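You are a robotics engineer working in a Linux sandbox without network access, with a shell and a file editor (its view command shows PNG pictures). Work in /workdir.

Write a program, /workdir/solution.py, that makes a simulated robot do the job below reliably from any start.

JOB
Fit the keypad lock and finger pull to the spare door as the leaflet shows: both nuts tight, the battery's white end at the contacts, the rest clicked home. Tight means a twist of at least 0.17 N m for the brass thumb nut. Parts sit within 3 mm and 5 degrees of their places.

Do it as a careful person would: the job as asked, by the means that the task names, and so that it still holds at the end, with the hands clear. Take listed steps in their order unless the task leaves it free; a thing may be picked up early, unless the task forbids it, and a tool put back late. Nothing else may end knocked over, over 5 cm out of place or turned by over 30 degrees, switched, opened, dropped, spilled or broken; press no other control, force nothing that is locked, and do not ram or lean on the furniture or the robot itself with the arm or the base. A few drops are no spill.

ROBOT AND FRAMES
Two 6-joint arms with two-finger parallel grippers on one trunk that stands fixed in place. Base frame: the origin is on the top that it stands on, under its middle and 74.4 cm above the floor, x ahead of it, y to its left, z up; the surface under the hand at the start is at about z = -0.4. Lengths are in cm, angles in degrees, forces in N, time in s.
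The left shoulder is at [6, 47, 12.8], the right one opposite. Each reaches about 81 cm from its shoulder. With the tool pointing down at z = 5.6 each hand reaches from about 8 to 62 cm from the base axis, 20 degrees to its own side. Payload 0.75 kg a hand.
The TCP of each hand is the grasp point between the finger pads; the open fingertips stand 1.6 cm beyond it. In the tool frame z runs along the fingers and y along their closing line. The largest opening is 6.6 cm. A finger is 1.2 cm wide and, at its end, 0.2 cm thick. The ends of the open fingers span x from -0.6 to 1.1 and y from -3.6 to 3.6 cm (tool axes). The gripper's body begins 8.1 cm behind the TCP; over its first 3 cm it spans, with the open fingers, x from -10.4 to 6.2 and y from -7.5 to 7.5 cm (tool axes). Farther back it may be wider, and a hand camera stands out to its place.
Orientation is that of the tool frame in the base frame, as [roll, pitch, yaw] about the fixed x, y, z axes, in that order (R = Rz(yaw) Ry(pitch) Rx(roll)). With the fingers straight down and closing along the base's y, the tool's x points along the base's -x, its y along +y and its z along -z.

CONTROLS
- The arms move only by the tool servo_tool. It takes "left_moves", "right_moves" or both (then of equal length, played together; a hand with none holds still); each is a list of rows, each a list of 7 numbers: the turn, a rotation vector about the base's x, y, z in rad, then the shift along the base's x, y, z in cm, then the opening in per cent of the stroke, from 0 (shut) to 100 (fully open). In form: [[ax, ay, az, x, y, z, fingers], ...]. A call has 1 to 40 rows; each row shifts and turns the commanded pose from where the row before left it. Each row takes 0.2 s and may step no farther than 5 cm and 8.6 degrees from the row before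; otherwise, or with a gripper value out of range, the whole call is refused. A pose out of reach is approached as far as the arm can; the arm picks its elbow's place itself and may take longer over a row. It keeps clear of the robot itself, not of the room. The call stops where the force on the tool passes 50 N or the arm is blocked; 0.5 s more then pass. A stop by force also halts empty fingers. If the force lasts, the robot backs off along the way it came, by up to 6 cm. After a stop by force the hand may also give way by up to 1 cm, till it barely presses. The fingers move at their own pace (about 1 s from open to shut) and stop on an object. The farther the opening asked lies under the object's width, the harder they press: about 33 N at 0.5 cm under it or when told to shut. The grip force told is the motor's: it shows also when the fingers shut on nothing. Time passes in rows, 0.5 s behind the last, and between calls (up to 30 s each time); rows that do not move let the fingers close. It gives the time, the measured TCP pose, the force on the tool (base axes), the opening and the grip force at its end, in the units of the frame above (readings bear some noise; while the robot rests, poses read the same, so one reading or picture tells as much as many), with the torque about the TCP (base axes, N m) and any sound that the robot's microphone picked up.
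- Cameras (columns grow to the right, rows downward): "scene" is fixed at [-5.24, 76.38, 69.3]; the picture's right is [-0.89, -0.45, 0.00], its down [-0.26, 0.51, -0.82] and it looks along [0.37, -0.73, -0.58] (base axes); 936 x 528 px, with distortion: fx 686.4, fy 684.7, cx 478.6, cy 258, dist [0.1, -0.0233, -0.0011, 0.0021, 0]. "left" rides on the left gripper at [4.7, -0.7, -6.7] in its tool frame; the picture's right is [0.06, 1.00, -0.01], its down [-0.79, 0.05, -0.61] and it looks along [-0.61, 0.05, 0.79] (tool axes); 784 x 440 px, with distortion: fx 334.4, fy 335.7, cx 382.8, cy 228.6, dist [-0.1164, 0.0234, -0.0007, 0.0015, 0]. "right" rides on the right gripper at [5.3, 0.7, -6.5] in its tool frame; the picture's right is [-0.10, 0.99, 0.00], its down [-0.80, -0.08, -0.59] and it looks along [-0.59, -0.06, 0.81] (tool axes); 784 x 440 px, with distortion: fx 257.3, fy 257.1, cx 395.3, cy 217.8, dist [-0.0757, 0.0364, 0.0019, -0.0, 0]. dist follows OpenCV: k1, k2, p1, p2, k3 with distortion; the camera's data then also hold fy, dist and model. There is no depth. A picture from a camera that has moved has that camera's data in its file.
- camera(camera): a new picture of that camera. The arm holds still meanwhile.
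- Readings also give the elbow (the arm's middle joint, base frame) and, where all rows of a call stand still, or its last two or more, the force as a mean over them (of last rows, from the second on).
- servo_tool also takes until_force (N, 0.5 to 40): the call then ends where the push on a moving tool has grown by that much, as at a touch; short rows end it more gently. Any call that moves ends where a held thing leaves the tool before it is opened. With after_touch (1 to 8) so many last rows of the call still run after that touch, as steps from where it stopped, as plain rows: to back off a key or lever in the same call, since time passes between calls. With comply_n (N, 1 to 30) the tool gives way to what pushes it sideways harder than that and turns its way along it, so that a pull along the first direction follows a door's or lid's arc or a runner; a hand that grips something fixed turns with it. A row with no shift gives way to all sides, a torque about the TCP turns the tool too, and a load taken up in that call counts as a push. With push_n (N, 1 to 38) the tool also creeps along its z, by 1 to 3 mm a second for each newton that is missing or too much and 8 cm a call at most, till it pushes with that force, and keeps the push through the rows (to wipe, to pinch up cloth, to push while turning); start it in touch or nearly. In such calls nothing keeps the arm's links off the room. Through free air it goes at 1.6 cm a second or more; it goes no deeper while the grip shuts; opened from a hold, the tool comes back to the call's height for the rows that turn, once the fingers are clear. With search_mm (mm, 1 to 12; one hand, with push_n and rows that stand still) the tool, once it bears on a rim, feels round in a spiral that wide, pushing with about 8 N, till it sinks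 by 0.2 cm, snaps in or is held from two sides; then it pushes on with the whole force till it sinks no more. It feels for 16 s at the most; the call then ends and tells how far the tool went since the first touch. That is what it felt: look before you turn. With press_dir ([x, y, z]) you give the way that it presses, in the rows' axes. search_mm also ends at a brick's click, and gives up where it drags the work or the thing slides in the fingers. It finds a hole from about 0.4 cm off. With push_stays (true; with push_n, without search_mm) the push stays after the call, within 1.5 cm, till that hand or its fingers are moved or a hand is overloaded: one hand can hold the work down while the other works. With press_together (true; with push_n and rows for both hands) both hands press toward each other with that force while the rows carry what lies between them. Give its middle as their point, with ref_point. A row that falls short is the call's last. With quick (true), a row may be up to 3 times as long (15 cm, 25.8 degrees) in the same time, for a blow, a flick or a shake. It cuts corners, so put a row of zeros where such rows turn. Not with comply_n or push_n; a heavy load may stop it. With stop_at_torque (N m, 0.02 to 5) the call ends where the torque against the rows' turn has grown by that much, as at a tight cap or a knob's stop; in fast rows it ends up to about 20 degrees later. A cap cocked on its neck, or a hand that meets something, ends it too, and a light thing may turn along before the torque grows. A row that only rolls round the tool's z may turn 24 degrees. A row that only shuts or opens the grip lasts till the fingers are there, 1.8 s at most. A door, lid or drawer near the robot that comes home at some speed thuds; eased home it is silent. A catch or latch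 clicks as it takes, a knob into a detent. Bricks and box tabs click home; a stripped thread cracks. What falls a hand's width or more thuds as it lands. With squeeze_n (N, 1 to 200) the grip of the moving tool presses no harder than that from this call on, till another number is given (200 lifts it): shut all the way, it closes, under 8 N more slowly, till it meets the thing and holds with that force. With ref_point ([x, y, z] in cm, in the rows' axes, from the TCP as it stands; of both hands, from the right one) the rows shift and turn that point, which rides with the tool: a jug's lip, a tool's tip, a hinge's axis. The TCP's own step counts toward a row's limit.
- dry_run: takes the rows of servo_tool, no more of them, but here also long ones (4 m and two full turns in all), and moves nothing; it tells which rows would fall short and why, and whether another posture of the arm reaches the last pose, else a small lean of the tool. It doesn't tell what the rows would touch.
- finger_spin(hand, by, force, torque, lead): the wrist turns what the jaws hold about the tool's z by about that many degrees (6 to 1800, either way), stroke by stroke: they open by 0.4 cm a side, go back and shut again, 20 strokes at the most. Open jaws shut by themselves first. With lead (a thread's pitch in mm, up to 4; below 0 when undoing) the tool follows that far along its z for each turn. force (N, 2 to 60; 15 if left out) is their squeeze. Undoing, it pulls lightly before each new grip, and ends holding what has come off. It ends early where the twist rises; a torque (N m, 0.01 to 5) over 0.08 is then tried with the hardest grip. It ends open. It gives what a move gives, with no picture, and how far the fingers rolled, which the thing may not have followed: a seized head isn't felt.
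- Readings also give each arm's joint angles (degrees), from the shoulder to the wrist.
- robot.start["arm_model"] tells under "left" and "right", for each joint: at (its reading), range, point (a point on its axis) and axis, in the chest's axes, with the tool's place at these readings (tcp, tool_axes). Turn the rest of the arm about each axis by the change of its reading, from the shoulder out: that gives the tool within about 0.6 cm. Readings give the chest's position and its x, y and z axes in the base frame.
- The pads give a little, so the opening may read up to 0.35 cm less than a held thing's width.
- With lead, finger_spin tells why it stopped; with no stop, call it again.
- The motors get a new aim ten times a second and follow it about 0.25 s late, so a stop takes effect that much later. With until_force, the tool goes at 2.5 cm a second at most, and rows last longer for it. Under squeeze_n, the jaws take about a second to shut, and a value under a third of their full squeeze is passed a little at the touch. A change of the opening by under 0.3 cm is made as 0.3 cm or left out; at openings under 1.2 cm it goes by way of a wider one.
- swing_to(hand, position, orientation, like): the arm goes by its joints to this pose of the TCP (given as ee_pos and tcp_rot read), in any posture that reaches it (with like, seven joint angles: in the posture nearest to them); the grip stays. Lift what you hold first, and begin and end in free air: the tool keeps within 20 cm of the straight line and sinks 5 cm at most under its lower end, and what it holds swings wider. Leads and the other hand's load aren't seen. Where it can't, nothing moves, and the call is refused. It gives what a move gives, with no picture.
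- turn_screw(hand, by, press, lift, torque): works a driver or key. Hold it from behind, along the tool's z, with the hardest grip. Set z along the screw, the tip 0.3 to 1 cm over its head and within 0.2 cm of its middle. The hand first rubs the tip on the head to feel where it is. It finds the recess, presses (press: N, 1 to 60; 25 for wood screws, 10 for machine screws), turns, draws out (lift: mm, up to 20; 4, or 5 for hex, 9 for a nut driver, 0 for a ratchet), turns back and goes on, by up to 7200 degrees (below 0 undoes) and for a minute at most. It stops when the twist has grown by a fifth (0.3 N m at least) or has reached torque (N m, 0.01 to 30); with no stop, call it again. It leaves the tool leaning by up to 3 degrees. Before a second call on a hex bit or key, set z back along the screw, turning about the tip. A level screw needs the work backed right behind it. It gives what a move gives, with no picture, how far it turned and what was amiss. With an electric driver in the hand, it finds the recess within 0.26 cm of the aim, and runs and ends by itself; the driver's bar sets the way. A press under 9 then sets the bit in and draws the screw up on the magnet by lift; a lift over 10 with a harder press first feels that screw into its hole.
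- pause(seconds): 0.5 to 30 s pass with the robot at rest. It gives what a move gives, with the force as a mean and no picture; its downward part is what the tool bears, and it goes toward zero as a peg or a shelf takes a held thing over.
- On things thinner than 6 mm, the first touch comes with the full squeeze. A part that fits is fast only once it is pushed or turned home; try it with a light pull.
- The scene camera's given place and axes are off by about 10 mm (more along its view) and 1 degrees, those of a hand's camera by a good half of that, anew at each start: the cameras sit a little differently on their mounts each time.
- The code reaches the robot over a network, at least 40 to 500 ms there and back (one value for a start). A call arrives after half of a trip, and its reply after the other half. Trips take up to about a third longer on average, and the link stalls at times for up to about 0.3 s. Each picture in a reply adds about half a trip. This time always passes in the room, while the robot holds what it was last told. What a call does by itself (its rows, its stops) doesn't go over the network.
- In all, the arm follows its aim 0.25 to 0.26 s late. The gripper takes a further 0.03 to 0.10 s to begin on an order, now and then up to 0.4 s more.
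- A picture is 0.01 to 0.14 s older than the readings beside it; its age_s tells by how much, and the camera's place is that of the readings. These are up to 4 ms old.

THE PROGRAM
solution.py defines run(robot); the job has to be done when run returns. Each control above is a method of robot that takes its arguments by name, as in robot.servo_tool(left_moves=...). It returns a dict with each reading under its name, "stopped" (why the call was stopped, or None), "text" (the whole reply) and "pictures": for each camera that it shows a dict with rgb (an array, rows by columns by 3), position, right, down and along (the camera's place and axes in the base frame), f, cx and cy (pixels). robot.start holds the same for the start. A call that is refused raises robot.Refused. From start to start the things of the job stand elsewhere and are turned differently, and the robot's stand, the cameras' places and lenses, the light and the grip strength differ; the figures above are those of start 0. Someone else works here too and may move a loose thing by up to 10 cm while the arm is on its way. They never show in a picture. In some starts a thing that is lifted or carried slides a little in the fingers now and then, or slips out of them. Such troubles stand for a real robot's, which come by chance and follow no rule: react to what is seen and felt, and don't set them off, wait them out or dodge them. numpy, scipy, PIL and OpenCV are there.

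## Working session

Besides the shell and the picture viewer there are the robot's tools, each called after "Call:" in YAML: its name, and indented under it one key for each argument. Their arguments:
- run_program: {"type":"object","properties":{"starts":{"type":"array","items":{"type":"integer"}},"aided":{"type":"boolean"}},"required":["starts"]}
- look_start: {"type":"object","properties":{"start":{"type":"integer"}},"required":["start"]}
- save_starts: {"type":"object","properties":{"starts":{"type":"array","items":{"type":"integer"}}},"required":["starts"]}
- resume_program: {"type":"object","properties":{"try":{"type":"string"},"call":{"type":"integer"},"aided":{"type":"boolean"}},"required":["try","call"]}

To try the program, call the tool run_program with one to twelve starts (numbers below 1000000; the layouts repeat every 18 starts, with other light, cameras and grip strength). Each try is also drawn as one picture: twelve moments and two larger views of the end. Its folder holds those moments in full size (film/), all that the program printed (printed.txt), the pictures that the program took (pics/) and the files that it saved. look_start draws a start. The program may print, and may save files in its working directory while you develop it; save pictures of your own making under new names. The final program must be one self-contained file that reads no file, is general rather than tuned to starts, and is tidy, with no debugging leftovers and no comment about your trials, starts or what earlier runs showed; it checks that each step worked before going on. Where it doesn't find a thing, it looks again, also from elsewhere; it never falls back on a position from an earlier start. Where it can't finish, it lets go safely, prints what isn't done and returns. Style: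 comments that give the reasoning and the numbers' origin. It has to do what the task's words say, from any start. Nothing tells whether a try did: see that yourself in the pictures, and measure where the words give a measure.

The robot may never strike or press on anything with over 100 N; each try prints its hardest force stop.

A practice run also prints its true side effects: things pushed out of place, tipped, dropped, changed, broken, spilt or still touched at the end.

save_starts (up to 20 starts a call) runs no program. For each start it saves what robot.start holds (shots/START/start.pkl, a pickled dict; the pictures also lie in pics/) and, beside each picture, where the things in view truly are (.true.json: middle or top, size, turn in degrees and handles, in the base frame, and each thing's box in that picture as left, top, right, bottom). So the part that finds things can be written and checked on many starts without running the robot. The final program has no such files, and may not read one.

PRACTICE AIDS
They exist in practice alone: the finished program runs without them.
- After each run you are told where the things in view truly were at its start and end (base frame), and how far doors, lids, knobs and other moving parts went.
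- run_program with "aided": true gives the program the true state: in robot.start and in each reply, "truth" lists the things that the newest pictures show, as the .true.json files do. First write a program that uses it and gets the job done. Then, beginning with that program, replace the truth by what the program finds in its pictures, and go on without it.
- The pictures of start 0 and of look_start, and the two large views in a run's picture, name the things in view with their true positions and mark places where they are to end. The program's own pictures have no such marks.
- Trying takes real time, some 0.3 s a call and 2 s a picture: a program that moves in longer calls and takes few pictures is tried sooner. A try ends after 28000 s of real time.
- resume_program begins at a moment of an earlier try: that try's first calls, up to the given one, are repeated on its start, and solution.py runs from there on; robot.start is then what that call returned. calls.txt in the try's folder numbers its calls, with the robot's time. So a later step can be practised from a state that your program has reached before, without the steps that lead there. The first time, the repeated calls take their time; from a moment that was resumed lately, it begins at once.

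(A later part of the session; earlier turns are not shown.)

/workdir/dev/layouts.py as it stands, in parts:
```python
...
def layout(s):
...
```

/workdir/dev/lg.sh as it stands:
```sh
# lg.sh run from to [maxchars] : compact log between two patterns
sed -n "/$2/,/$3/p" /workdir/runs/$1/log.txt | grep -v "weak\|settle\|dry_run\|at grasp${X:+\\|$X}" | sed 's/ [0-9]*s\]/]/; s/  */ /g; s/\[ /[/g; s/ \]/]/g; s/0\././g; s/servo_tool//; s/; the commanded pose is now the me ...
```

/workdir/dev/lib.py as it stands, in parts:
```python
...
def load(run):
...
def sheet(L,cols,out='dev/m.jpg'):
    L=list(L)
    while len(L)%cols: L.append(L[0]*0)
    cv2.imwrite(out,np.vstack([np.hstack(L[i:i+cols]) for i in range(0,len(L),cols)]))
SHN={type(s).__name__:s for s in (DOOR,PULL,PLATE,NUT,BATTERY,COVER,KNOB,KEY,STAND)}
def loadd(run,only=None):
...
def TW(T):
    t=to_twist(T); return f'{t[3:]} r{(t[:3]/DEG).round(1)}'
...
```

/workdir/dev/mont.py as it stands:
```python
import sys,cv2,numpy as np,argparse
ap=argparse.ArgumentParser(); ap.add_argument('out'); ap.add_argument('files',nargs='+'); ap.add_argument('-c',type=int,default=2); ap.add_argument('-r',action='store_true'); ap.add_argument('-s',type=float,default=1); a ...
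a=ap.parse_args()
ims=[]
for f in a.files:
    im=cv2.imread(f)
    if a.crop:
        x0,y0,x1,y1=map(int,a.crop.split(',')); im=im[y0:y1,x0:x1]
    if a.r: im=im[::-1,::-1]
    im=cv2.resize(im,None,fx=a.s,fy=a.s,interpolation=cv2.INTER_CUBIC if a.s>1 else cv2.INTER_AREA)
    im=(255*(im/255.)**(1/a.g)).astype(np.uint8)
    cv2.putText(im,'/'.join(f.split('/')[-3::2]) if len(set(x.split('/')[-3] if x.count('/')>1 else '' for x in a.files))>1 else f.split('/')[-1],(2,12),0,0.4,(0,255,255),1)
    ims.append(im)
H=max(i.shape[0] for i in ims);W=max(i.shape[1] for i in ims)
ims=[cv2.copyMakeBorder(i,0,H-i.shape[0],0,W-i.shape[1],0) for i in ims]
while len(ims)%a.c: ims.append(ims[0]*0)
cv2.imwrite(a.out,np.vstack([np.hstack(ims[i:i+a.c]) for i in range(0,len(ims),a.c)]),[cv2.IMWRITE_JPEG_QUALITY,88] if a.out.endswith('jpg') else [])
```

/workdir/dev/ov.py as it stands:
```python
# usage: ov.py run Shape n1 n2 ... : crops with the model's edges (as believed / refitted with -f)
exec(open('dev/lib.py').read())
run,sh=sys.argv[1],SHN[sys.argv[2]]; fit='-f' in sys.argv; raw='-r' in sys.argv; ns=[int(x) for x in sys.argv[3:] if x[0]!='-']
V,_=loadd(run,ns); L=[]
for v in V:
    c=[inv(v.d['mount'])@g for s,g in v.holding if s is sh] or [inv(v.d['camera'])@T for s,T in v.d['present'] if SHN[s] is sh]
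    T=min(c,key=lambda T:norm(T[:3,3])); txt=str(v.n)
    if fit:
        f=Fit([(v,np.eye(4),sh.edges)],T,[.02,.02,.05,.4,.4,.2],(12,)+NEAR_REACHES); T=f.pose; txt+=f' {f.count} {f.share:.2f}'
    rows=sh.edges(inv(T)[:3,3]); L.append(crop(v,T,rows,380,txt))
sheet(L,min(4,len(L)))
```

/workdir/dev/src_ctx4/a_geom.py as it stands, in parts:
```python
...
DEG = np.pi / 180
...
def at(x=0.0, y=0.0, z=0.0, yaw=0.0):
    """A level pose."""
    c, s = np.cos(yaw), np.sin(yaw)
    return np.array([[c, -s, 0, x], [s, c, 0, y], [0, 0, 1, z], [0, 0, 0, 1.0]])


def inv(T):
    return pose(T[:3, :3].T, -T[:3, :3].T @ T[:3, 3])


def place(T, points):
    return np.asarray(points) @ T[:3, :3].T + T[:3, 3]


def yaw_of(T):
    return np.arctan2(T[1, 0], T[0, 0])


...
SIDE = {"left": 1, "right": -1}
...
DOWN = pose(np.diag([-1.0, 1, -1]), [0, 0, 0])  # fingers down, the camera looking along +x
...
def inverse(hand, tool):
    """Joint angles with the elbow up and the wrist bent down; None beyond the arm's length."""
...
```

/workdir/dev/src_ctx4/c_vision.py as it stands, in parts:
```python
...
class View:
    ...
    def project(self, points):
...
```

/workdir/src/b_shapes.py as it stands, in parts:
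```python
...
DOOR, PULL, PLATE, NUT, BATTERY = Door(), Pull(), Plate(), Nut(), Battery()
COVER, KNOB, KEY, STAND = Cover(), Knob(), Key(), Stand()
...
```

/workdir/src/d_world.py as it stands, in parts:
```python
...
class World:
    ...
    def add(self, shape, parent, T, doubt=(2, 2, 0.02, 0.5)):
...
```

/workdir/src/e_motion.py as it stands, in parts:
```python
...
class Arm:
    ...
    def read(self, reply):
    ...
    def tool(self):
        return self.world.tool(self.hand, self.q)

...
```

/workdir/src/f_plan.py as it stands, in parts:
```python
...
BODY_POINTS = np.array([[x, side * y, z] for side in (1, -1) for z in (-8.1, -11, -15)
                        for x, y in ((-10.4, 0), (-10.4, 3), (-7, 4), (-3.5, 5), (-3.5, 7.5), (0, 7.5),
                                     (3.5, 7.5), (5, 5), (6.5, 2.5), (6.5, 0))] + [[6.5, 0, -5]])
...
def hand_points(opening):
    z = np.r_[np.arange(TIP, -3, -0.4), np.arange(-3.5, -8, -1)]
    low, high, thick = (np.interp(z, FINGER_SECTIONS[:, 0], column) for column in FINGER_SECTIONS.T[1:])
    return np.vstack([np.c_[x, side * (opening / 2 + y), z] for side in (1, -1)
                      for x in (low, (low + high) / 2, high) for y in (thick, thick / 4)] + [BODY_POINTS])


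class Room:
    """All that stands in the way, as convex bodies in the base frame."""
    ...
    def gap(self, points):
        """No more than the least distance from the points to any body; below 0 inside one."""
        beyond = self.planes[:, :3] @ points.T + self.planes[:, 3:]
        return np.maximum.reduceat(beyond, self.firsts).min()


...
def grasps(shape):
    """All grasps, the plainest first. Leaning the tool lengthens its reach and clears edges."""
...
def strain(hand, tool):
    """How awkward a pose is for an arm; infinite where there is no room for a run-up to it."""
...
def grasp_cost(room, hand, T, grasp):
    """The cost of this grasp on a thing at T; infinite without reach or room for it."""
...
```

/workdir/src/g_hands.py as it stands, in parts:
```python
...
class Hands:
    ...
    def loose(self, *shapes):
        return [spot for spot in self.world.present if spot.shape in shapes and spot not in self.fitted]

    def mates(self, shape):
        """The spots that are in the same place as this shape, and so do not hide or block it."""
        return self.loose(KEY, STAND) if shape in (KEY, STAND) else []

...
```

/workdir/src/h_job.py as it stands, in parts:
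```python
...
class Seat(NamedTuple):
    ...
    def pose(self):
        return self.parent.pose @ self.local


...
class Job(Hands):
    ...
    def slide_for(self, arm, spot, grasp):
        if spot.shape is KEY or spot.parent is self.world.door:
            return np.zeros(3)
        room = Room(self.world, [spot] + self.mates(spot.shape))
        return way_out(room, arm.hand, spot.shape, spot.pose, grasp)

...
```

```bash
cd /workdir && cat >> dev/lib.py <<'E'
class _D: pass
class FakeArm:
    def __init__(s,h): s.hand=h
    def can_reach(s,T): return True
def state(run,n=10**9):
    V=[v for v in pickle.load(open(f'/workdir/runs/{run}/dev.pkl','rb'))['views'] if v['n']<=n and 'present' in v]
    W=World(); J=Job.__new__(Job); J.world=W; J.fitted=[]; J.arms={h:FakeArm(h) for h in SIDE}; P=V[-1]['present']
    D=[T for s,T in P if s=='Door'][0]; W.bench.value[2]=D[2,3]-3.8; W.door=W.add(DOOR,W.bench,D)
    for s,T in P:
        if s!='Door':
            sp=W.add(SHN[s],W.bench if T[2,3]<D[2,3]-2 else W.door,T); l=place(inv(D),T[:3,3])
            if sp.parent is W.door and abs(l[0])<7.5 and -1<l[1]<9: J.fitted.append(sp)
    return J
def options(J,spot,k=8):
    room=Room(J.world,[spot]+J.mates(spot.shape)); c=sorted([(grasp_cost(room,h,spot.pose,g),i,h,g) for h in SIDE for i,g in enumerate(grasps(spot.shape))],key=lambda x:x[0])
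    for cost,i,h,g in c[:k]:
        if cost<np.inf: print('  %.1f'%cost,h,TW(g.tool@DOWN),'w',g.width,'o %.1f'%g.opening,'slide',J.slide_for(J.arms[h],spot,g))
E
cat > dev/t34.py <<'E'
exec(open('dev/lib.py').read())
for run,sh,n in (('025_start24',NUT,999),('025_start18',PULL,80),('025_start21',PLATE,999)):
    J=state(run,n)
    for sp in J.loose(sh): print(run,TW(inv(J.world.door.pose)@sp.pose)); options(J,sp,5)
    print([(s.shape.name,TW(inv(J.world.door.pose)@s.pose)) for s in J.loose(COVER)])
E
python dev/t34.py; grep "at grasp" runs/025_start18/log.txt | cut -c1-150; cat dev/layouts.py | head -20; python - <<'E'
import json,glob
for s in (0,1,5,6):
    f=glob.glob(f'/workdir/shots/{s}/pics/*scene*.true.json')[0]
    print([t for t in (lambda j:j if isinstance(j,list) else j.get('things',j))(json.load(open(f))) if 'leaflet' in t['name']])
E
```

```text
025_start24 [-29.29 -16.01  -3.79] r[0.  0.  7.5]
  0.0 right [0.   0.15 2.03] r[ 0.  0. 90.] w 2.5 o 4.1 slide [0. 0. 0.]
  0.0 right [-0.04  0.14  2.03] r[  0.   0. 105.] w 2.5 o 4.1 slide [0. 0. 0.]
  0.0 right [0.04 0.14 2.03] r[ 0.  0. 75.] w 2.5 o 4.1 slide [0. 0. 0.]
  0.1 right [-0.07  0.13  2.03] r[  0.   0. 120.] w 2.5 o 4.1 slide [0. 0. 0.]
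  0.1 right [0.08 0.13 2.03] r[ 0.  0. 60.] w 2.5 o 4.1 slide [0. 0. 0.]
025_start24 [-17.01 -25.39  -3.79] r[0.  0.  7.5]
[('keypad cover', '[-0.23 34.56 -3.79] r[  0.    0.  124.4]')]
025_start18 [ 23.48 -27.97  -3.8 ] r[  0.    0.  -37.3]
  12.4 right [-4.7  -0.06  2.93] r[ 9.4 -9.4 89.6] w 0.77 o 2.4 slide [0. 0. 0.]
  12.9 right [-4.7  -0.35  2.78] r[  9.4   9.4 -89.6] w 0.77 o 1.7 slide [0. 0. 0.]
  13.1 right [-4.7  -0.35  2.78] r[  9.4   9.4 -89.6] w 0.77 o 2.4 slide [0. 0. 0.]
  13.4 right [-4.7  -0.06  2.93] r[ 9.4 -9.4 89.6] w 0.77 o 1.7 slide [0. 0. 0.]
  13.9 right [-4.7  -0.26  3.01] r[ 18.8 -18.8  88.6] w 0.77 o 1.7 slide [0. 0. 0.]
[('keypad cover', '[-28.34  18.34  -3.8 ] r[  0.    0.  177.9]')]
025_start21 [-1.87 14.05 -3.82] r[  0.    0.  -20.5]
  3.4 left [-3.41 -0.15  3.98] r[ -0.  -0. -90.] w 0.69 o 2.3 slide None
  4.2 left [-3.41 -0.15  3.98] r[ -0.  -0. -90.] w 0.69 o 1.6 slide None
  4.4 left [-3.41  0.15  3.98] r[ 0.  0. 90.] w 0.69 o 2.3 slide None
  4.7 left [-3.41  0.06  4.13] r[ -9.4  -9.4 -89.6] w 0.69 o 2.3 slide None
  5.0 left [-3.41  0.06  4.13] r[ -9.4  -9.4 -89.6] w 0.69 o 1.6 slide None
[('keypad cover', '[-11.35  26.36  -3.82] r[ 0.   0.  -9.2]')]
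[85 192s]    at grasp [ 0.39  0.74 -0.63] r[-1.2  1.2 -0. ] [-10.7  -5.4  15.1] truth-est [-0.3   0.03 -0.94] yaw -0.4 tilt 0
[108 234s]    at grasp [-0.81 -0.93 -0.49] r[ 1.5 -1.7  0.1] [-8.6 -5.4 15.8] truth-est [ 0.44  0.57 -0.2 ] yaw -0.3 tilt 1
[151 323s]    at grasp [ 0.57 -0.48 -0.08] r[ 0.1 -0.2  0.5] [-13.6  -3.4   6. ] truth-est [-1.26 -0.61 -1.97] yaw 0.2 tilt 72
[197 432s]    at grasp [ 0.87  0.95 -0.48] r[-1.3  2.  -0.1] [-10.3  -6.   13.7] truth-est [ 0.43  0.62 -0.22] yaw -0.2 tilt 0
[242 518s]    at grasp [ 0.45 -0.52 -0.07] r[ 0.2 -0.1  0.3] [-13.2  -4.2   3.9] truth-est [-1.39 -0.59 -1.86] yaw 0.0 tilt 72
import json,re
DOORS={0:(35.0,0.9,.25),1:(35.93,-.36,-.02),2:(32.72,.42,-.21),4:(31,6.9,.087),6:(36.07,-6.42,-.13),9:(37.44,-4.65,-.14),15:(37.9,.55,-.02)}
for d in glob.glob('/workdir/runs/012_*'):
    m=re.search(r'True \[(.*?)\]',open(d+'/log.txt').read())
    if m: v=list(map(float,m[1].split())); DOORS[int(d.split('start')[1])]=(v[0],v[1],v[3])
SH=dict(cover=COVER,pull=PULL,plate=PLATE,stand=STAND,key=KEY,battery=BATTERY,nut=NUT,knob=KNOB)
def layout(s):
    th={}
    for f in glob.glob(f'/workdir/shots/{s}/pics/*.true.json'):
        for t in json.load(open(f))['things']: th[t['name'],tuple(t['centre'])]=t
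    for f in glob.glob(f'/workdir/runs/012_start{s}/dev.pkl'):
        for v in pickle.load(open(f,'rb'))['views']:
            for t in v['truth']: th[t['name'],tuple(t['centre'])]=t
    T=tru(th.values()); W=World(); W.bench.value[2]=T['pull'][0][2,3]; x,y,a=DOORS[s]; W.door=W.add(DOOR,W.bench,W.bench.pose@at(x,y,4,a))
    for k,sh in SH.items():
        for O in T.get(k,[]): W.add(sh,W.bench,O)
    return W,T
[{'name': 'keypad lock leaflet', 'centre': [58.6, 32.6, 13.1], 'size': [42.7, 19.6, 27.0], 'yaw': -75.0, 'tilt': 0, 'foot_top_z': [-0.4, 26.6], 'box': [-23, 233, 348, 539]}]
[{'name': 'keypad lock leaflet', 'centre': [66.3, 22.7, 13.6], 'size': [45.0, 20.7, 28.5], 'yaw': -91.0, 'tilt': 0, 'foot_top_z': [-0.7, 27.8], 'box': [63, 88, 335, 369]}]
[{'name': 'keypad lock leaflet', 'centre': [64.3, 29.7, 13.3], 'size': [44.6, 20.5, 28.2], 'yaw': -85.0, 'tilt': 0, 'foot_top_z': [-0.8, 27.4], 'box': [176, 136, 358, 363]}]
[{'name': 'keypad lock leaflet', 'centre': [67.8, -2.3, 12.8], 'size': [42.7, 19.6, 27.0], 'yaw': -100.0, 'tilt': 0, 'foot_top_z': [-0.7, 26.3], 'box': [97, 89, 341, 344]}]
```

```bash
cd /workdir && ls runs/025_start23/film | head -20 | tr '\n' ' '; python dev/mont.py dev/m.jpg $(ls runs/025_start23/film/* | sed -n 12p) $(ls runs/025_start21/film/* | sed -n 12p) $(ls runs/025_start18/film/* | sed -n 4p) $(ls runs/025_start22/film/* | sed -n 12p) -c 2 -s 0.85
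```

```text
00_0s.png 01_86s.png 02_287s.png 03_550s.png 04_932s.png 05_1272s.png 06_1925s.png 07_2624s.png 08_3225s.png 09_3763s.png 10_4631s.png 11_5394s.png 
```

View /workdir/dev/m.jpg

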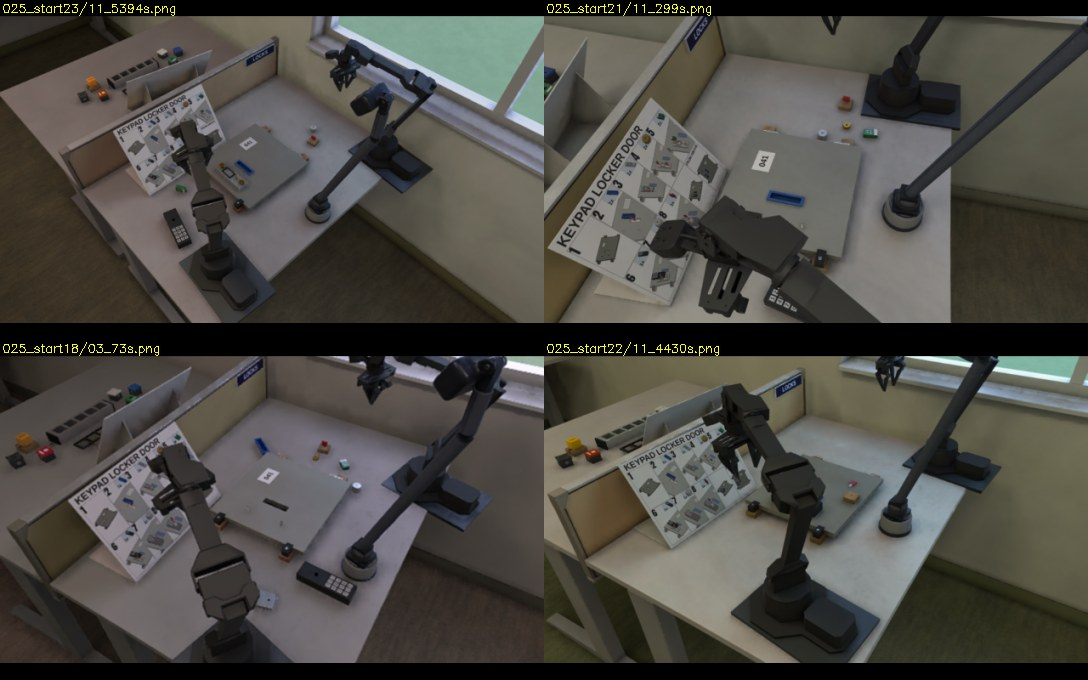

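```bash
cd /workdir && cat > dev/t35.py <<'E'
exec(open('dev/lib.py').read()); exec(open('dev/layouts.py').read())
J=state('025_start18',80); sp=J.loose(PULL)[0]; room=Room(J.world,[sp]); print(sp.pose[:3,3],yaw_of(sp.pose)/DEG)
for g in grasps(PULL):
    t=sp.pose@g.tool; q=inverse('right',t)
    if g.width>3 and g.opening>4.5 and q is not None and q[2]>10*DEG and abs(g.tool[0,3])<5: print(TW(g.tool@DOWN),(q/DEG).round(),'%.1f'%strain('right',t),'%.1f %.1f'%(room.gap(place(t,hand_points(g.opening))),room.gap(place(t,BODY_POINTS))))
for s in range(18):
    W,T=layout(s); print(s,TW(inv(W.door.pose)@T['leaflet'][0]).replace('  ',' '),end='; ')
E
python dev/t35.py; echo; X='again\|hover' W=130 dev/lg.sh 025_start22 "== key$" "does not go" 4200
```

```text
[ 65.17 -20.24  -0.03] -23.458311620052005
[-0.26  0.    2.91] r[  0. -24.   0.] [ 30.  65.  24. -20.  78.  56.] inf 0.8 0.8
[-0.54  0.    2.6 ] r[-37.4   0.  176.1] [  31.   63.   27.  -20.   76. -123.] 2.9 0.4 0.7
[-0.45  0.    2.91] r[  0. -36.   0.] [ 33.  55.  46. -34.  62.  69.] 0.7 -0.7 -0.7
[-4.06  0.    2.63] r[  0. -12.   0.] [ 30.  66.  19. -10.  88.  53.] inf 0.8 0.9
[-4.35  0.    2.48] r[-18.8   0.  179. ] [  30.   64.   23.  -10.   86. -126.] inf 0.7 1.1
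[-2.26  0.    2.71] r[  0. -24.   0.] [ 32.  58.  37. -21.  72.  60.] 0.7 0.2 0.8
[-2.54  0.    2.4 ] r[-37.4   0.  176.1] [  32.   57.   39.  -21.   71. -120.] 1.4 0.4 1.0
[-0.63  0.    2.83] r[  0. -48.   0.] [ 36.  53.  57. -52.  55.  85.] 1.4 -0.4 -0.4
[-4.26  0.    2.71] r[  0. -24.   0.] [ 34.  54.  45. -21.  69.  63.] 0.4 0.3 0.4
[-4.54  0.    2.4 ] r[-37.4   0.  176.1] [  34.   54.   46.  -22.   68. -117.] 1.2 0.2 0.2
[-2.45  0.    2.71] r[  0. -36.   0.] [ 35.  52.  52. -35.  60.  73.] 0.8 -0.9 -0.9
[1.55 0.   2.71] r[  0. -36.   0.] [ 32.  59.  38. -33.  64.  65.] 0.8 -0.6 -0.6
[-4.45  0.    2.71] r[  0. -36.   0.] [ 37.  50.  58. -37.  59.  76.] 0.8 -0.9 -0.9
[3.55 0.   2.71] r[  0. -36.   0.] [ 30.  65.  26. -31.  68.  60.] inf 0.5 0.5
[-2.63  0.    2.63] r[  0. -48.   0.] [ 38.  51.  62. -53.  55.  89.] 1.5 -0.6 -0.6
[1.37 0.   2.63] r[  0. -48.   0.] [ 34.  56.  52. -50.  55.  82.] 1.3 -0.6 -0.6
[-4.63  0.    2.63] r[  0. -48.   0.] [ 40.  49.  65. -54.  55.  92.] 1.5 -0.9 -0.9
[3.37 0.   2.63] r[  0. -48.   0.] [ 33.  59.  45. -48.  56.  77.] 1.2 -0.1 -0.1
0 [30.71 24.88 -4. ] r[0. 0. 0.7]; 1 [29.9 23.66 -4. ] r[0. 0. 0.1]; 2 [30.48 11.38 -4. ] r[ 0. 0. -5.]; 3 [29.62 12.29 -4. ] r[0. 0. 2.]; 4 [31.27 22.47 -4. ] r[ 0. 0. -2.]; 5 [28.96 16.52 -4. ] r[0. 0. 0.4]; 6 [30.93 8.2 -4. ] r[ 0.  0. -2.6]; 7 [28.33 23.47 -4. ] r[0. 0. 2.9]; 8 [32.8 15.56 -4. ] r[ 0.  0. -0.7]; 
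[3295] == key
[3296] fetch key right False [2.74 -31.71 -.26] [. .15 3.68] r[. . 9.]
[3312] shut 4.33 [.12 -.11 -.02] r[.1 .3 -.1] [.72 .59 4.53]
[3317] grip 55 1.00 change [.03 -.01 -.] r[-.1 . .2]
[3320] put [-.09 .04 .14] r[.2 .1 .1] [-.5 1.1 6.8]
[3324] fetch key left True [17.73 -.14 3.65] [-. -.15 3.68] r[-. -. -9.]
[3339] shut 2.29 [.04 .08 .07] r[-.1 .2 -.2] [-.46 .59 2.08]
[3345] grip 27 1.00 change [.13 -.03 .05] r[-.6 -3.7 .2]
[3349] grip 27 1.00 change [-. -.01 -.] r[-.3 -.3 -.3]
[3349] above [. .] [-.07 .03 1.61] r[-.2 -.3 -.] [-.29 -.87 2.41]
[3350] stray [.03 -.06] [.06 .06]
[3352] grip 27 1.00 change [-. .02 -.01] r[.4 -1.9 -.2]
[3352] down [. .02 .89] r[-2.3 . .2] tool [.07 -.01 -.89] [-.55 -.19 6.53] truth-est [-.38 -.07 -.26] yaw -.6 tilt 1
[3359] grip 27 1.00 change [-.01 .01 -.01] r[.1 -1.4 .2]
[3363] grip 29 1.00 change [-. . -.] r[.1 -.2 -.]
[3363] above [. .] [. -.05 1.63] r[-.1 -.2 .1] [-.69 .59 1.21]
[3364] stray [.03 -.06] [.03 -.03]
[3366] grip 29 1.00 change [. -. .] r[-.1 1.2 .]
[3366] down [.03 -.02 1.24] r[.8 -.4 .] tool [.14 .03 -1.23] [-1.27 -1.3 14.03] truth-est [-.41 -.23 -.22] yaw -.2 tilt 5
[3372] grip 27 1.00 change [-. .01 .] r[.2 .4 .1]
[3372] above [.13 .] [.09 .06 1.57] r[.7 .2 .] [-1.56 1.46 .51]
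[3373] stray [.03 -.06] [.02 -.1]
[3375] grip 29 1.00 change [. -.01 .] r[-.1 -.1 -.]
[3375] down [.12 -.04 1.35] r[.1 -.2 -.1] tool [.11 .11 -1.35] [-.59 -2.11 13.26] truth-est [-.3 -.21 -.23] yaw -.2 tilt 3
[3382] grip 29 1.00 change [-. -.01 -.] r[-.1 -. -.]
[3382] above [-.13 .] [-.17 .05 1.7] r[-. -.1 .3] [-.06 -1.06 2.36]
[3383] stray [.03 -.06] [.12 -.04]
[3385] grip 27 1.00 change [. .01 .] r[.2 -.1 .]
[3385] down [-.05 .01 .89] r[-.3 -.1 .3] tool [.1 -.05 -.89] [-.59 -.25 7.06] truth-est [-.33 -.14 -.18] yaw .5 tilt 3
[3392] grip 27 .96 change [-.01 . -.01] r[-. -.8 .]
[3392] above [. .13] [.01 .13 1.47] r[-.6 .1 -.2] [-.71 .04 1.58]
[3393] stray [.03 -.06] [.01 .01]
[3395] grip 27 1.00 change [-. -.01 -.01] r[-.2 -2.2 -.]
[3395] down [.01 .04 1.25] r[-3.1 -.2 -.2] tool [.17 .01 -1.24] [-1.23 -.25 12.64] truth-est [-.39 -.07 -.24] yaw -.1 tilt 0
[3401] grip 27 1.00 change [-. -.01 -.] r[-.3 -.3 .1]
[3401] above [. -.13] [-.08 -.17 1.78] r[-.5 -.4 -.2] [.16 -.58 2.29]
[3402] stray [.03 -.06] [.03 .03]
[3404] grip 27 1.00 change [. .01 .] r[.2 .2 -.2]
[3404] down [-.05 -.12 1.34] r[-.7 -.4 -.] tool [.08 -.06 -1.34] [-.79 -.56 16.09] truth-est [-.34 -.1 -.23] yaw -.2 tilt 3
[3411] grip 27 1.00 change [.12 -.03 .06] r[-.8 .1 .2]
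[3414] grip 27 1.00 change [. -.03 .] r[-.7 .2 -.4]
[3414] above [.26 .] [.16 .02 1.68] r[.1 -.8 .3] [-1.48 -.83 4.83]
[3415] stray [.03 -.06] [-.01 -.35]
[3417] grip 27 1.00 change [.02 .05 .02] r[1.1 5.5 -1.]
[3417] down [.16 -.07 1.57] r[4.6 -.4 .9] tool [.15 .14 -1.57] [-1.69 -2.96 18.75] truth-est [-.35 -.37 -.44] yaw -.3 tilt 11
[3424] grip 27 1.00 change [-. .01 -.] r[.2 -.2 .2]
[3424] above [-.26 .] [-.23 .02 1.6] r[-.2 .3 -.4] [-.8 -.2 1.85]
[3425] stray [.03 -.06] [.03 -.19]
[3427] grip 27 1.00 change [. .02 .02] r[.5 2.6 .]
[3427] down [-.2 -.05 1.51] r[1.6 .6 -.3] tool [.02 -.23 -1.5] [-.61 -1.36 15.91] truth-est [-.38 -.26 -.38] yaw .1 tilt 8
[3429] !! the key does not go into its seat
[3442] == key
[3443] fetch key left True [22.55 -5.89 2.88] [-. -.15 3.68] r[-. -. -9.]
[3448] fetch key left True [21.85 -6.11 2.87] [-. -.15 3.68] r[-. -. -9.]
[3452] !! the key is no longer where it was
[3455] == key
[3468] search key [21.86 -6.1 2.93] [(97, 89), (96, 91), (97, 89), (54, 89), (54, 90), (53, 87), (55, 137), (55, 36), (59, 166), (
[3468] found [23.05 -11.18 3.16] truth-est [-.55 3.58 -.26] yaw -.5 tilt 90
[3468] !!!! stop no hand can get the key out from where it lies
[3474] cpu 194.41Traceback (most recent call last):
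  File "/workdir/dev/t35.py", line 7, in <module>
    W,T=layout(s); print(s,TW(inv(W.door.pose)@T['leaflet'][0]).replace('  ',' '),end='; ')
                                               ~^^^^^^^^^^^
KeyError: 'leaflet'
```

```bash
cd /workdir && grep -h "seated k" runs/025_start2[256]/log.txt | cut -c1-150; for s in 25 26; do X='again\|hover\|grip\|stray' W=130 dev/lg.sh 025_start$s "== key$" "seated" 1000; done; python dev/ov.py 025_start22 Key 3345 3349 3352 3366
```

```text
[3199 3991s]   seated keypad cover 0.99 [ 0.05 -0.05 -0.03 -0.  ] truth-est [-0.38 -0.07  0.04] yaw 0.4 tilt 0
[3276 4115s]   seated knob 0.98 [-0.04  0.    0.17 -0.  ] truth-est [-0.29 -0.06 -0.03] yaw 0.5 tilt 0
[3295 4146s]   seated knob 1.00 [ 0.05  0.    0.04 -0.01] truth-est [-0.4  -0.06  0.01] yaw -0.3 tilt 0
[2715 4702s]   seated keypad cover 0.99 [ 0.01 -0.04 -0.05 -0.  ] truth-est [-0.15  0.43  0.01] yaw 0.2 tilt 0
[2763 4791s]   seated knob 1.00 [-0.01  0.02  0.08 -0.  ] truth-est [-0.12  0.42 -0.07] yaw 1.1 tilt 0
[2806 4870s]   seated key 0.97 [-0.01  0.05 -0.01 -0.01] truth-est [-0.03  0.37  0.11] yaw 1.6 tilt 1
[2093 2918s]   seated keypad cover 0.99 [ 0.01 -0.03  0.    0.  ] truth-est [ 0.6  -0.11  0.04] yaw -0.2 tilt 0
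[2141 2990s]   seated knob 1.00 [-0.01 -0.03  0.05 -0.  ] truth-est [ 0.61 -0.03  0.07] yaw -0.9 tilt 0
[2215 3110s]   seated key 0.95 [ 0.02  0.02 -0.13  0.  ] truth-est [0.64 0.01 0.11] yaw -0.7 tilt 0
[2763] == key
[2764] fetch key right True [41.3 -43.3 .68] [-. -.06 3.83] r[9.4 -9.4 89.6]
[2779] shut 2.28 [.35 .02 .06] r[.3 -. .4] [1.37 -.61 2.27]
[2790] above [. .] [-. -.07 1.9] r[.1 -.3 -.2] [.89 1.74 2.71]
[2793] > pause {'seconds': .5} heard: snap
[2794] down [.03 .1 -.06] r[2.2 -.3 -.2] tool [-.09 -.03 .08] [1.78 4. 8.69] truth-est [-.09 .18 .16] yaw 1.0 tilt 3
[2794] pushed [1.78 4. 8.69] snap
[2806] seated key .97 [-.01 .05 -.01 -.01] truth-est [-.03 .37 .11] yaw 1.6 tilt 1
[2141] == key
[2142] fetch key right False [32.3 -4.7 .64] [. .15 3.68] r[. . 9.]
[2158] shut 4.32 [-.04 -.06 .09] r[-. .1 .2] [-.6 .65 3.13]
[2167] put [.05 .1 -.13] r[.4 -. -.4] [-1. .8 3.7]
[2171] fetch key left True [21.91 -.85 4.53] [-. -.15 3.68] r[-. -. -9.]
[2189] shut 2.28 [.02 .02 .14] r[.1 -.1 .] [-.01 -1.66 3.14]
[2199] above [. .] [-.02 .03 1.47] r[-.6 .2 .] [-2.4 2.23 .48]
[2201] >  {} heard: snap
[2203] down [.01 -.06 .02] r[-1.1 .2 -.3] tool [-.06 .02 -.02] [.38 -1.73 7.29] truth-est [.59 -.04 -.03] yaw -.2 tilt 2
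[2203] pushed [.38 -1.73 7.29] snap
[2215] seated key .95 [.02 .02 -.13 .] truth-est [.64 .01 .11] yaw -.7 tilt 0
```

View /workdir/dev/m.jpg

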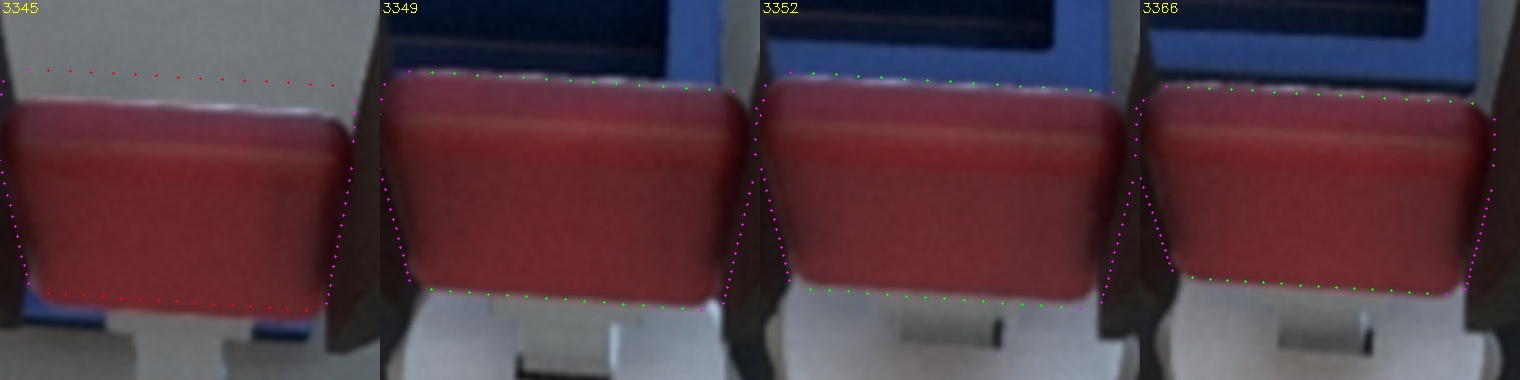

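```bash
cd /workdir && cat > dev/slips.py <<'E'
exec(open('dev/lib.py').read()); import os
for d in sorted(sum((glob.glob(f'runs/{a}*') for a in sys.argv[1:]),[])):
    if not os.path.exists(d+'/dev.pkl'): continue
    ev=[(int(m[1]),m[2]) for m in re.finditer(r'\[(\d+) \d+s\]\s+SLIP ([a-z ]+) \d',open(d+'/log.txt').read())]
    if not ev: continue
    log=pickle.load(open(d+'/dev.pkl','rb'))['log']
    for n,name in ev:
        print(d[5:],n,name)
        h='left' if 'left_moves' in log[n-1][2] else 'right'
        for k in (n-2,n-1,n+1,n+12):
            r=log[k][3]; l=[(t['centre'],t['tilt']) for t in r.get('truth',[]) if t['name'].endswith(name.split()[-1])]
            print('  ',log[k][1][:5],len(log[k][2].get(h+'_moves',[])),r.get(h+'_ee_pos'),r.get(h+'_gripper_width'),r.get('heard',''),str(r.get('stopped'))[:18],l)
E
python dev/slips.py 025; X='again\|hover\|grip\|stray' W=200 dev/lg.sh 025_start23 "== battery" "stop" 1000;  X='again\|hover\|grip\|stray' W=200 dev/lg.sh 025_start22 "SLIP" "seated" 1000; grep -B3 "out of reach" runs/025_start2[15]/log.txt | cut -c12-250 | head -14; cat > dev/pic.py <<'E'
# pic.py run n.. : whole pictures (rotated) of these calls
exec(open('dev/lib.py').read())
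V,_=loadd(sys.argv[1],range(int(sys.argv[2]),int(sys.argv[3])+1)); L=[]
for v in V[:6]:
    im=cv2.rotate(v.lens['rgb'][:,:,::-1].copy(),cv2.ROTATE_180); cv2.putText(im,str(v.n),(2,14),0,.5,(0,255,255)); L.append(cv2.resize(im,None,fx=.75,fy=.75,interpolation=3))
sheet(L,min(3,len(L)))
E
python dev/pic.py 025_start23 3555 3576
```

```text
025_start22 3141 keypad cover
   servo 12 [31.05, 48.98, 14.7] 5.51  None [([31.0, 49.1, 13.4], 1)]
   servo 24 [34.57, 41.61, 14.9] 0.0  stopped in row 8 ( [([38.6, 44.4, 0.6], 0)]
   servo 6 [34.44, 41.6, 17.29] 0.0  None [([38.6, 44.4, 0.6], 0)]
   servo 16 [30.62, 35.9, 14.14] 6.59  None [([38.6, 44.4, 0.6], 0)]
025_start23 3555 battery
   servo 3 [46.06, 35.28, 4.21] 2.53  None [([45.9, 35.3, 2.8], 2)]
   servo 10 [46.53, 35.1, 13.45] 0.0  stopped in row 10  [([46.3, 38.6, 0.5], 90)]
   servo 9 [46.46, 35.13, 16.96] 0.0  None [([46.3, 38.6, 0.5], 90)]
   dry_r 5 None None  None [([46.3, 38.6, 0.5], 90)]
[3539] == battery
[3540] fetch battery left True [46.3 35.1 -.78] [-.05 . 2.28] r[. . .]
[3552] shut 2.53 [.08 .01 .01] r[.2 -.3 .] [-.16 -.48 2.63]
[3555] >  {} stopped in row 10 (left hand): the held thing left the tool
[3559] == battery
[3571] search battery [46.04 35.13 -.79] [(76, 89), (70, 89), (44, 164), (34, 99), (76, 89), (42, 19), (33, 15), (25, 91), (33, 157), (17, 23), (31, 65), (36, 30), (33, 26), (33, 22), (33, 19), (29, 1
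[3571] found [46.45 37.83 .55] truth-est [-.15 .77 -1.35] yaw -.9 tilt 90
[3571] !!!! stop no hand can get the battery out from where it lies
[3141] SLIP keypad cover 5.51 .00 [35.01 41.67 12.11]
[3141] !! the keypad cover has slipped from the fingers
[3144] == keypad cover
[3156] search keypad cover [35.01 41.67 -.94] [(85, 180), (92, 0), (77, 90), (76, 90), (92, 0), (92, 0), (34, 167), (77, 90), (92, 0), (26, 9), (39, 16), (40, 99), (34, 17), (31, 18), (38, 51), (30, 1
[3156] found [39.12 44.55 -.87] truth-est [-.52 -.15 -.03] yaw .0 tilt 0
[3157] fetch keypad cover left True [39.12 44.55 -.87] [.15 . 2.78] r[. . .]
[3167] shut 5.51 [-.25 .1 -.02] r[-.1 .3 .] [-.14 -.66 2.36]
[3183] above [. .] [-.04 .02 1.92] r[.1 -.1 -.1] [-.72 .3 .69]
[3185] >  {} heard: snap
[3187] down [.04 . .04] r[-.2 -.2 -.2] tool [-.04 . -.04] [-1.39 -.95 7.81] truth-est [-.34 -.03 -.07] yaw .4 tilt 0
[3187] pushed [-1.39 -.95 7.81] snap
[3199] seated keypad cover .99 [.05 -.05 -.03 -.] truth-est [-.38 -.07 .04] yaw .4 tilt 0
art21/log.txt-[76 163s]    at grasp [ 0.05 -0.    0.02] r[ 0.2 -0.3  0. ] [-0.4  1.   2.9] truth-est [-0.04 -0.06 -0.13] yaw -0.4 tilt 0
art21/log.txt-[77 164s]    shut 3.08 [0.09 0.   0.05] r[ 0.2 -0.2 -0.1] [0.08 0.45 2.39]
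art21/log.txt-[78 165s]    slid [-0. -2.  0.] [ 0.02 -2.16 -0.01] [3.4 3.5 4.6]
art21/log.txt:[82 176s]       > servo_tool {} right hand out of reach, approached as far as the arm can: row 24 (row 24: the arm is stretched; short by 0.9 cm and 3.0 degrees)
art21/log.txt:[82 176s]   !! the right arm was stopped: out of reach

art25/log.txt-[239 481s]    hover 55 0.80 [-0.01 -0.03 -0.07] r[-0.1  0.3 -0. ]
art25/log.txt-[242 486s]    at grasp [-0.06  0.03 -0.13] r[0.  0.4 0.2] [-3.3 -5.1  7.2] truth-est [ 0.04  0.03 -0.57] yaw -0.0 tilt 30
art25/log.txt-[243 488s]    shut 2.32 [0.05 0.01 0.17] r[0.1 0.6 0.1] [-3.9  -5.48  6.13]
art25/log.txt:[247 500s]       > servo_tool {} right hand out of reach, approached as far as the arm can: row 26 (row 26: the arm is stretched; short by 0.2 cm and 5.0 degrees)
art25/log.txt:[247 500s]   !! the right arm was stopped: out of reach

art25/log.txt-[2576 4426s]    hover 74 0.73 [ 0.01 -0.01 -0.02] r[-0.   0.1  0. ]
art25/log.txt-[2578 4431s]    at grasp [ 0.03 -0.17  0.07] r[0.1 0.  0.1] [ 1.  -0.7  3.2] truth-est [0.29 0.37 0.1 ] yaw 0.7 tilt 0
```

View /workdir/dev/m.jpg

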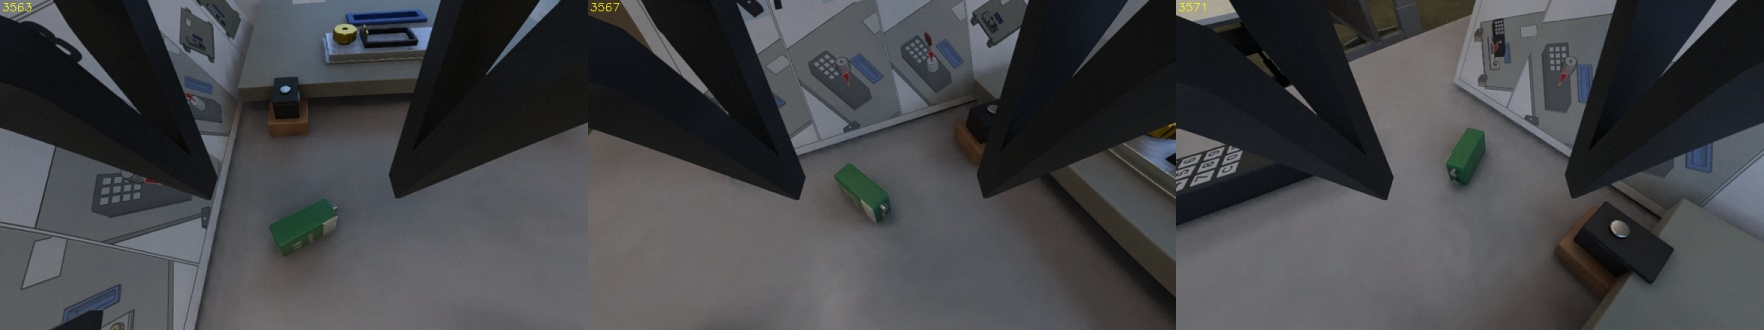

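```bash
cd /workdir && cat > dev/t36.py <<'E'
exec(open('dev/lib.py').read()); exec(open('dev/layouts.py').read())
V,_=loadd('025_start22',range(3455,3470)); L=[]
for v in V:
    z=[T for s,T in v.d['present'] if s=='Door'][0][2,3]+.3; F=at(22.9,-7.55,z,4*DEG)
    x,y=np.mgrid[-3:3:.0125,-3:3:.0125]; p=v.project(place(inv(v.d['camera'])@F,np.stack([y,-x,0*x],-1))).astype(np.float32)
    im=cv2.remap(v.lens['rgb'][:,:,::-1].copy(),p,None,cv2.INTER_CUBIC)
    for k in range(0,480,40): im[k,:8]=im[:8,k]=(0,255,255)
    L.append(im)
sheet(L,3)
for s in range(9,18):
    W,T=layout(s)
    if 'leaflet' in T: print(s,(inv(W.door.pose)@T['leaflet'][0])[:2,3],end='; ')
E
python dev/t36.py; echo; X='stray' W=200 dev/lg.sh 025_start25 "== thumb" "out of reach" 1800; grep -B4 "nut is no longer" runs/025_start2[23]/log.txt | cut -c26-190
```

```text
10 [25.53 17.7 ]; 11 [31.13 22.79]; 12 [28.62  4.67]; 13 [30.4  11.42]; 14 [31.1 13.1]; 15 [29.21  9.94]; 
[170] == thumb nut
[171] fetch thumb nut right True [14.7 -33.85 -.09] [.04 .14 2.03] r[. . 75.]
[177] again thumb nut [(58, .84), (58, .84)]
[181] hover 58 .84 [.09 .06 -.14] r[-.1 -. -.]
[183] shut 2.38 [.14 .05 .06] r[-.2 . .2] [-.15 .18 3.75]
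[189] grip 47 .92 change [-.12 -.01 .1] r[.3 -.4 .]
[193] grip 46 .90 change [-.01 . .02] r[-.1 -.1 -.]
[193] above [. .] [-.03 -.07 1.69] r[.3 -.2 .2] [-1.06 -1.01 1.32]
[197] grip 46 .90 change [.01 -. -.02] r[.3 -. .]
[197] down [.12 .08 .82] r[.8 -.7 .3] tool [-.12 -.1 -.82] [2.04 4.8 1.16] truth-est [-.22 .18 .35] yaw -.0 tilt 0
[209] seated thumb nut .49 [. . . .] truth-est [-.01 .25 -.71] yaw -.0 tilt 30
[209] !! the thumb nut is no longer where it was
[212] == thumb nut
[225] search thumb nut [29.41 2.85 4.81] [(77, 31), (76, 31), (78, 31), (78, 31), (49, 156), (78, 31), (79, 31), (34, 93), (36, 95), (57, 48), (46, 49), (35, 113), (0, 62), (34, 91), (41, 86), (40, 86
[225] found [29.37 2.98 5.54] truth-est [.03 .12 -.84] yaw .0 tilt 30
[226] fetch thumb nut right True [29.37 2.98 5.54] [.04 -.14 2.03] r[. . -75.]
[231] again thumb nut [(49, .71), (22, .32)]
[236] hover 50 .72 [.02 -.13 -.25] r[-.1 .2 .]
[239] hover 55 .80 [-.01 -.03 -.07] r[-.1 .3 -.]
[243] shut 2.32 [.05 .01 .17] r[.1 .6 .1] [-3.9 -5.48 6.13]
[247] >  {} right hand out of reach, approached as far as the arm can: row 26 (row 26: the arm is stretched; short by .2 cm and 5.0 degrees)
[260] == thumb nut
[261] fetch thumb nut left True [21.82 -.26 3.83] [-.13 .07 2.03] r[. . 15.]
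[268] again thumb nut [(64, .93), (64, .93)]
[273] hover 61 .88 [-.03 -.01 -.07] r[-.1 -.1 -.]
[275] shut 2.38 [.16 .16 .24] r[-.2 .6 .1] [-.74 1.21 2.87]
[282] grip 31 .61 change [-.07 .03 .1] r[-1.7 .2 -.]
[286] grip 35 .69 change [.02 .01 -.11] r[-1.1 6.5 -.2]
[292] grip 37 .71 [174 296s]    again thumb nut [(66, 0.96), (66, 0.96)]
[177 303s]    settle 2 0.33
[179 304s]    weak lock plate 102 0.66
[179 304s]    hover 11 0.16 [ 0.02 -0.09 -0.03] r[0. 0. 0.]
[179 304s]   !! the thumb nut is no longer where it was

[2807 4147s]  fetch thumb nut left True [16.5  -8.3  -0.77] [0.15 0.   2.03] r[0. 0. 0.]
[2813 4155s]    again thumb nut [(64, 0.93), (63, 0.91)]
[2815 4160s]    settle 1 0.77
[2817 4162s]    hover 8 0.12 [-0.04 -0.21 -0.04] r[ 0. -0. -0.]
[2817 4162s]   !! the thumb nut is no longer where it wasTraceback (most recent call last):
  File "/workdir/dev/t36.py", line 11, in <module>
    W,T=layout(s)
        ~~~~~~^^^
  File "<string>", line 14, in layout
KeyError: 16
```

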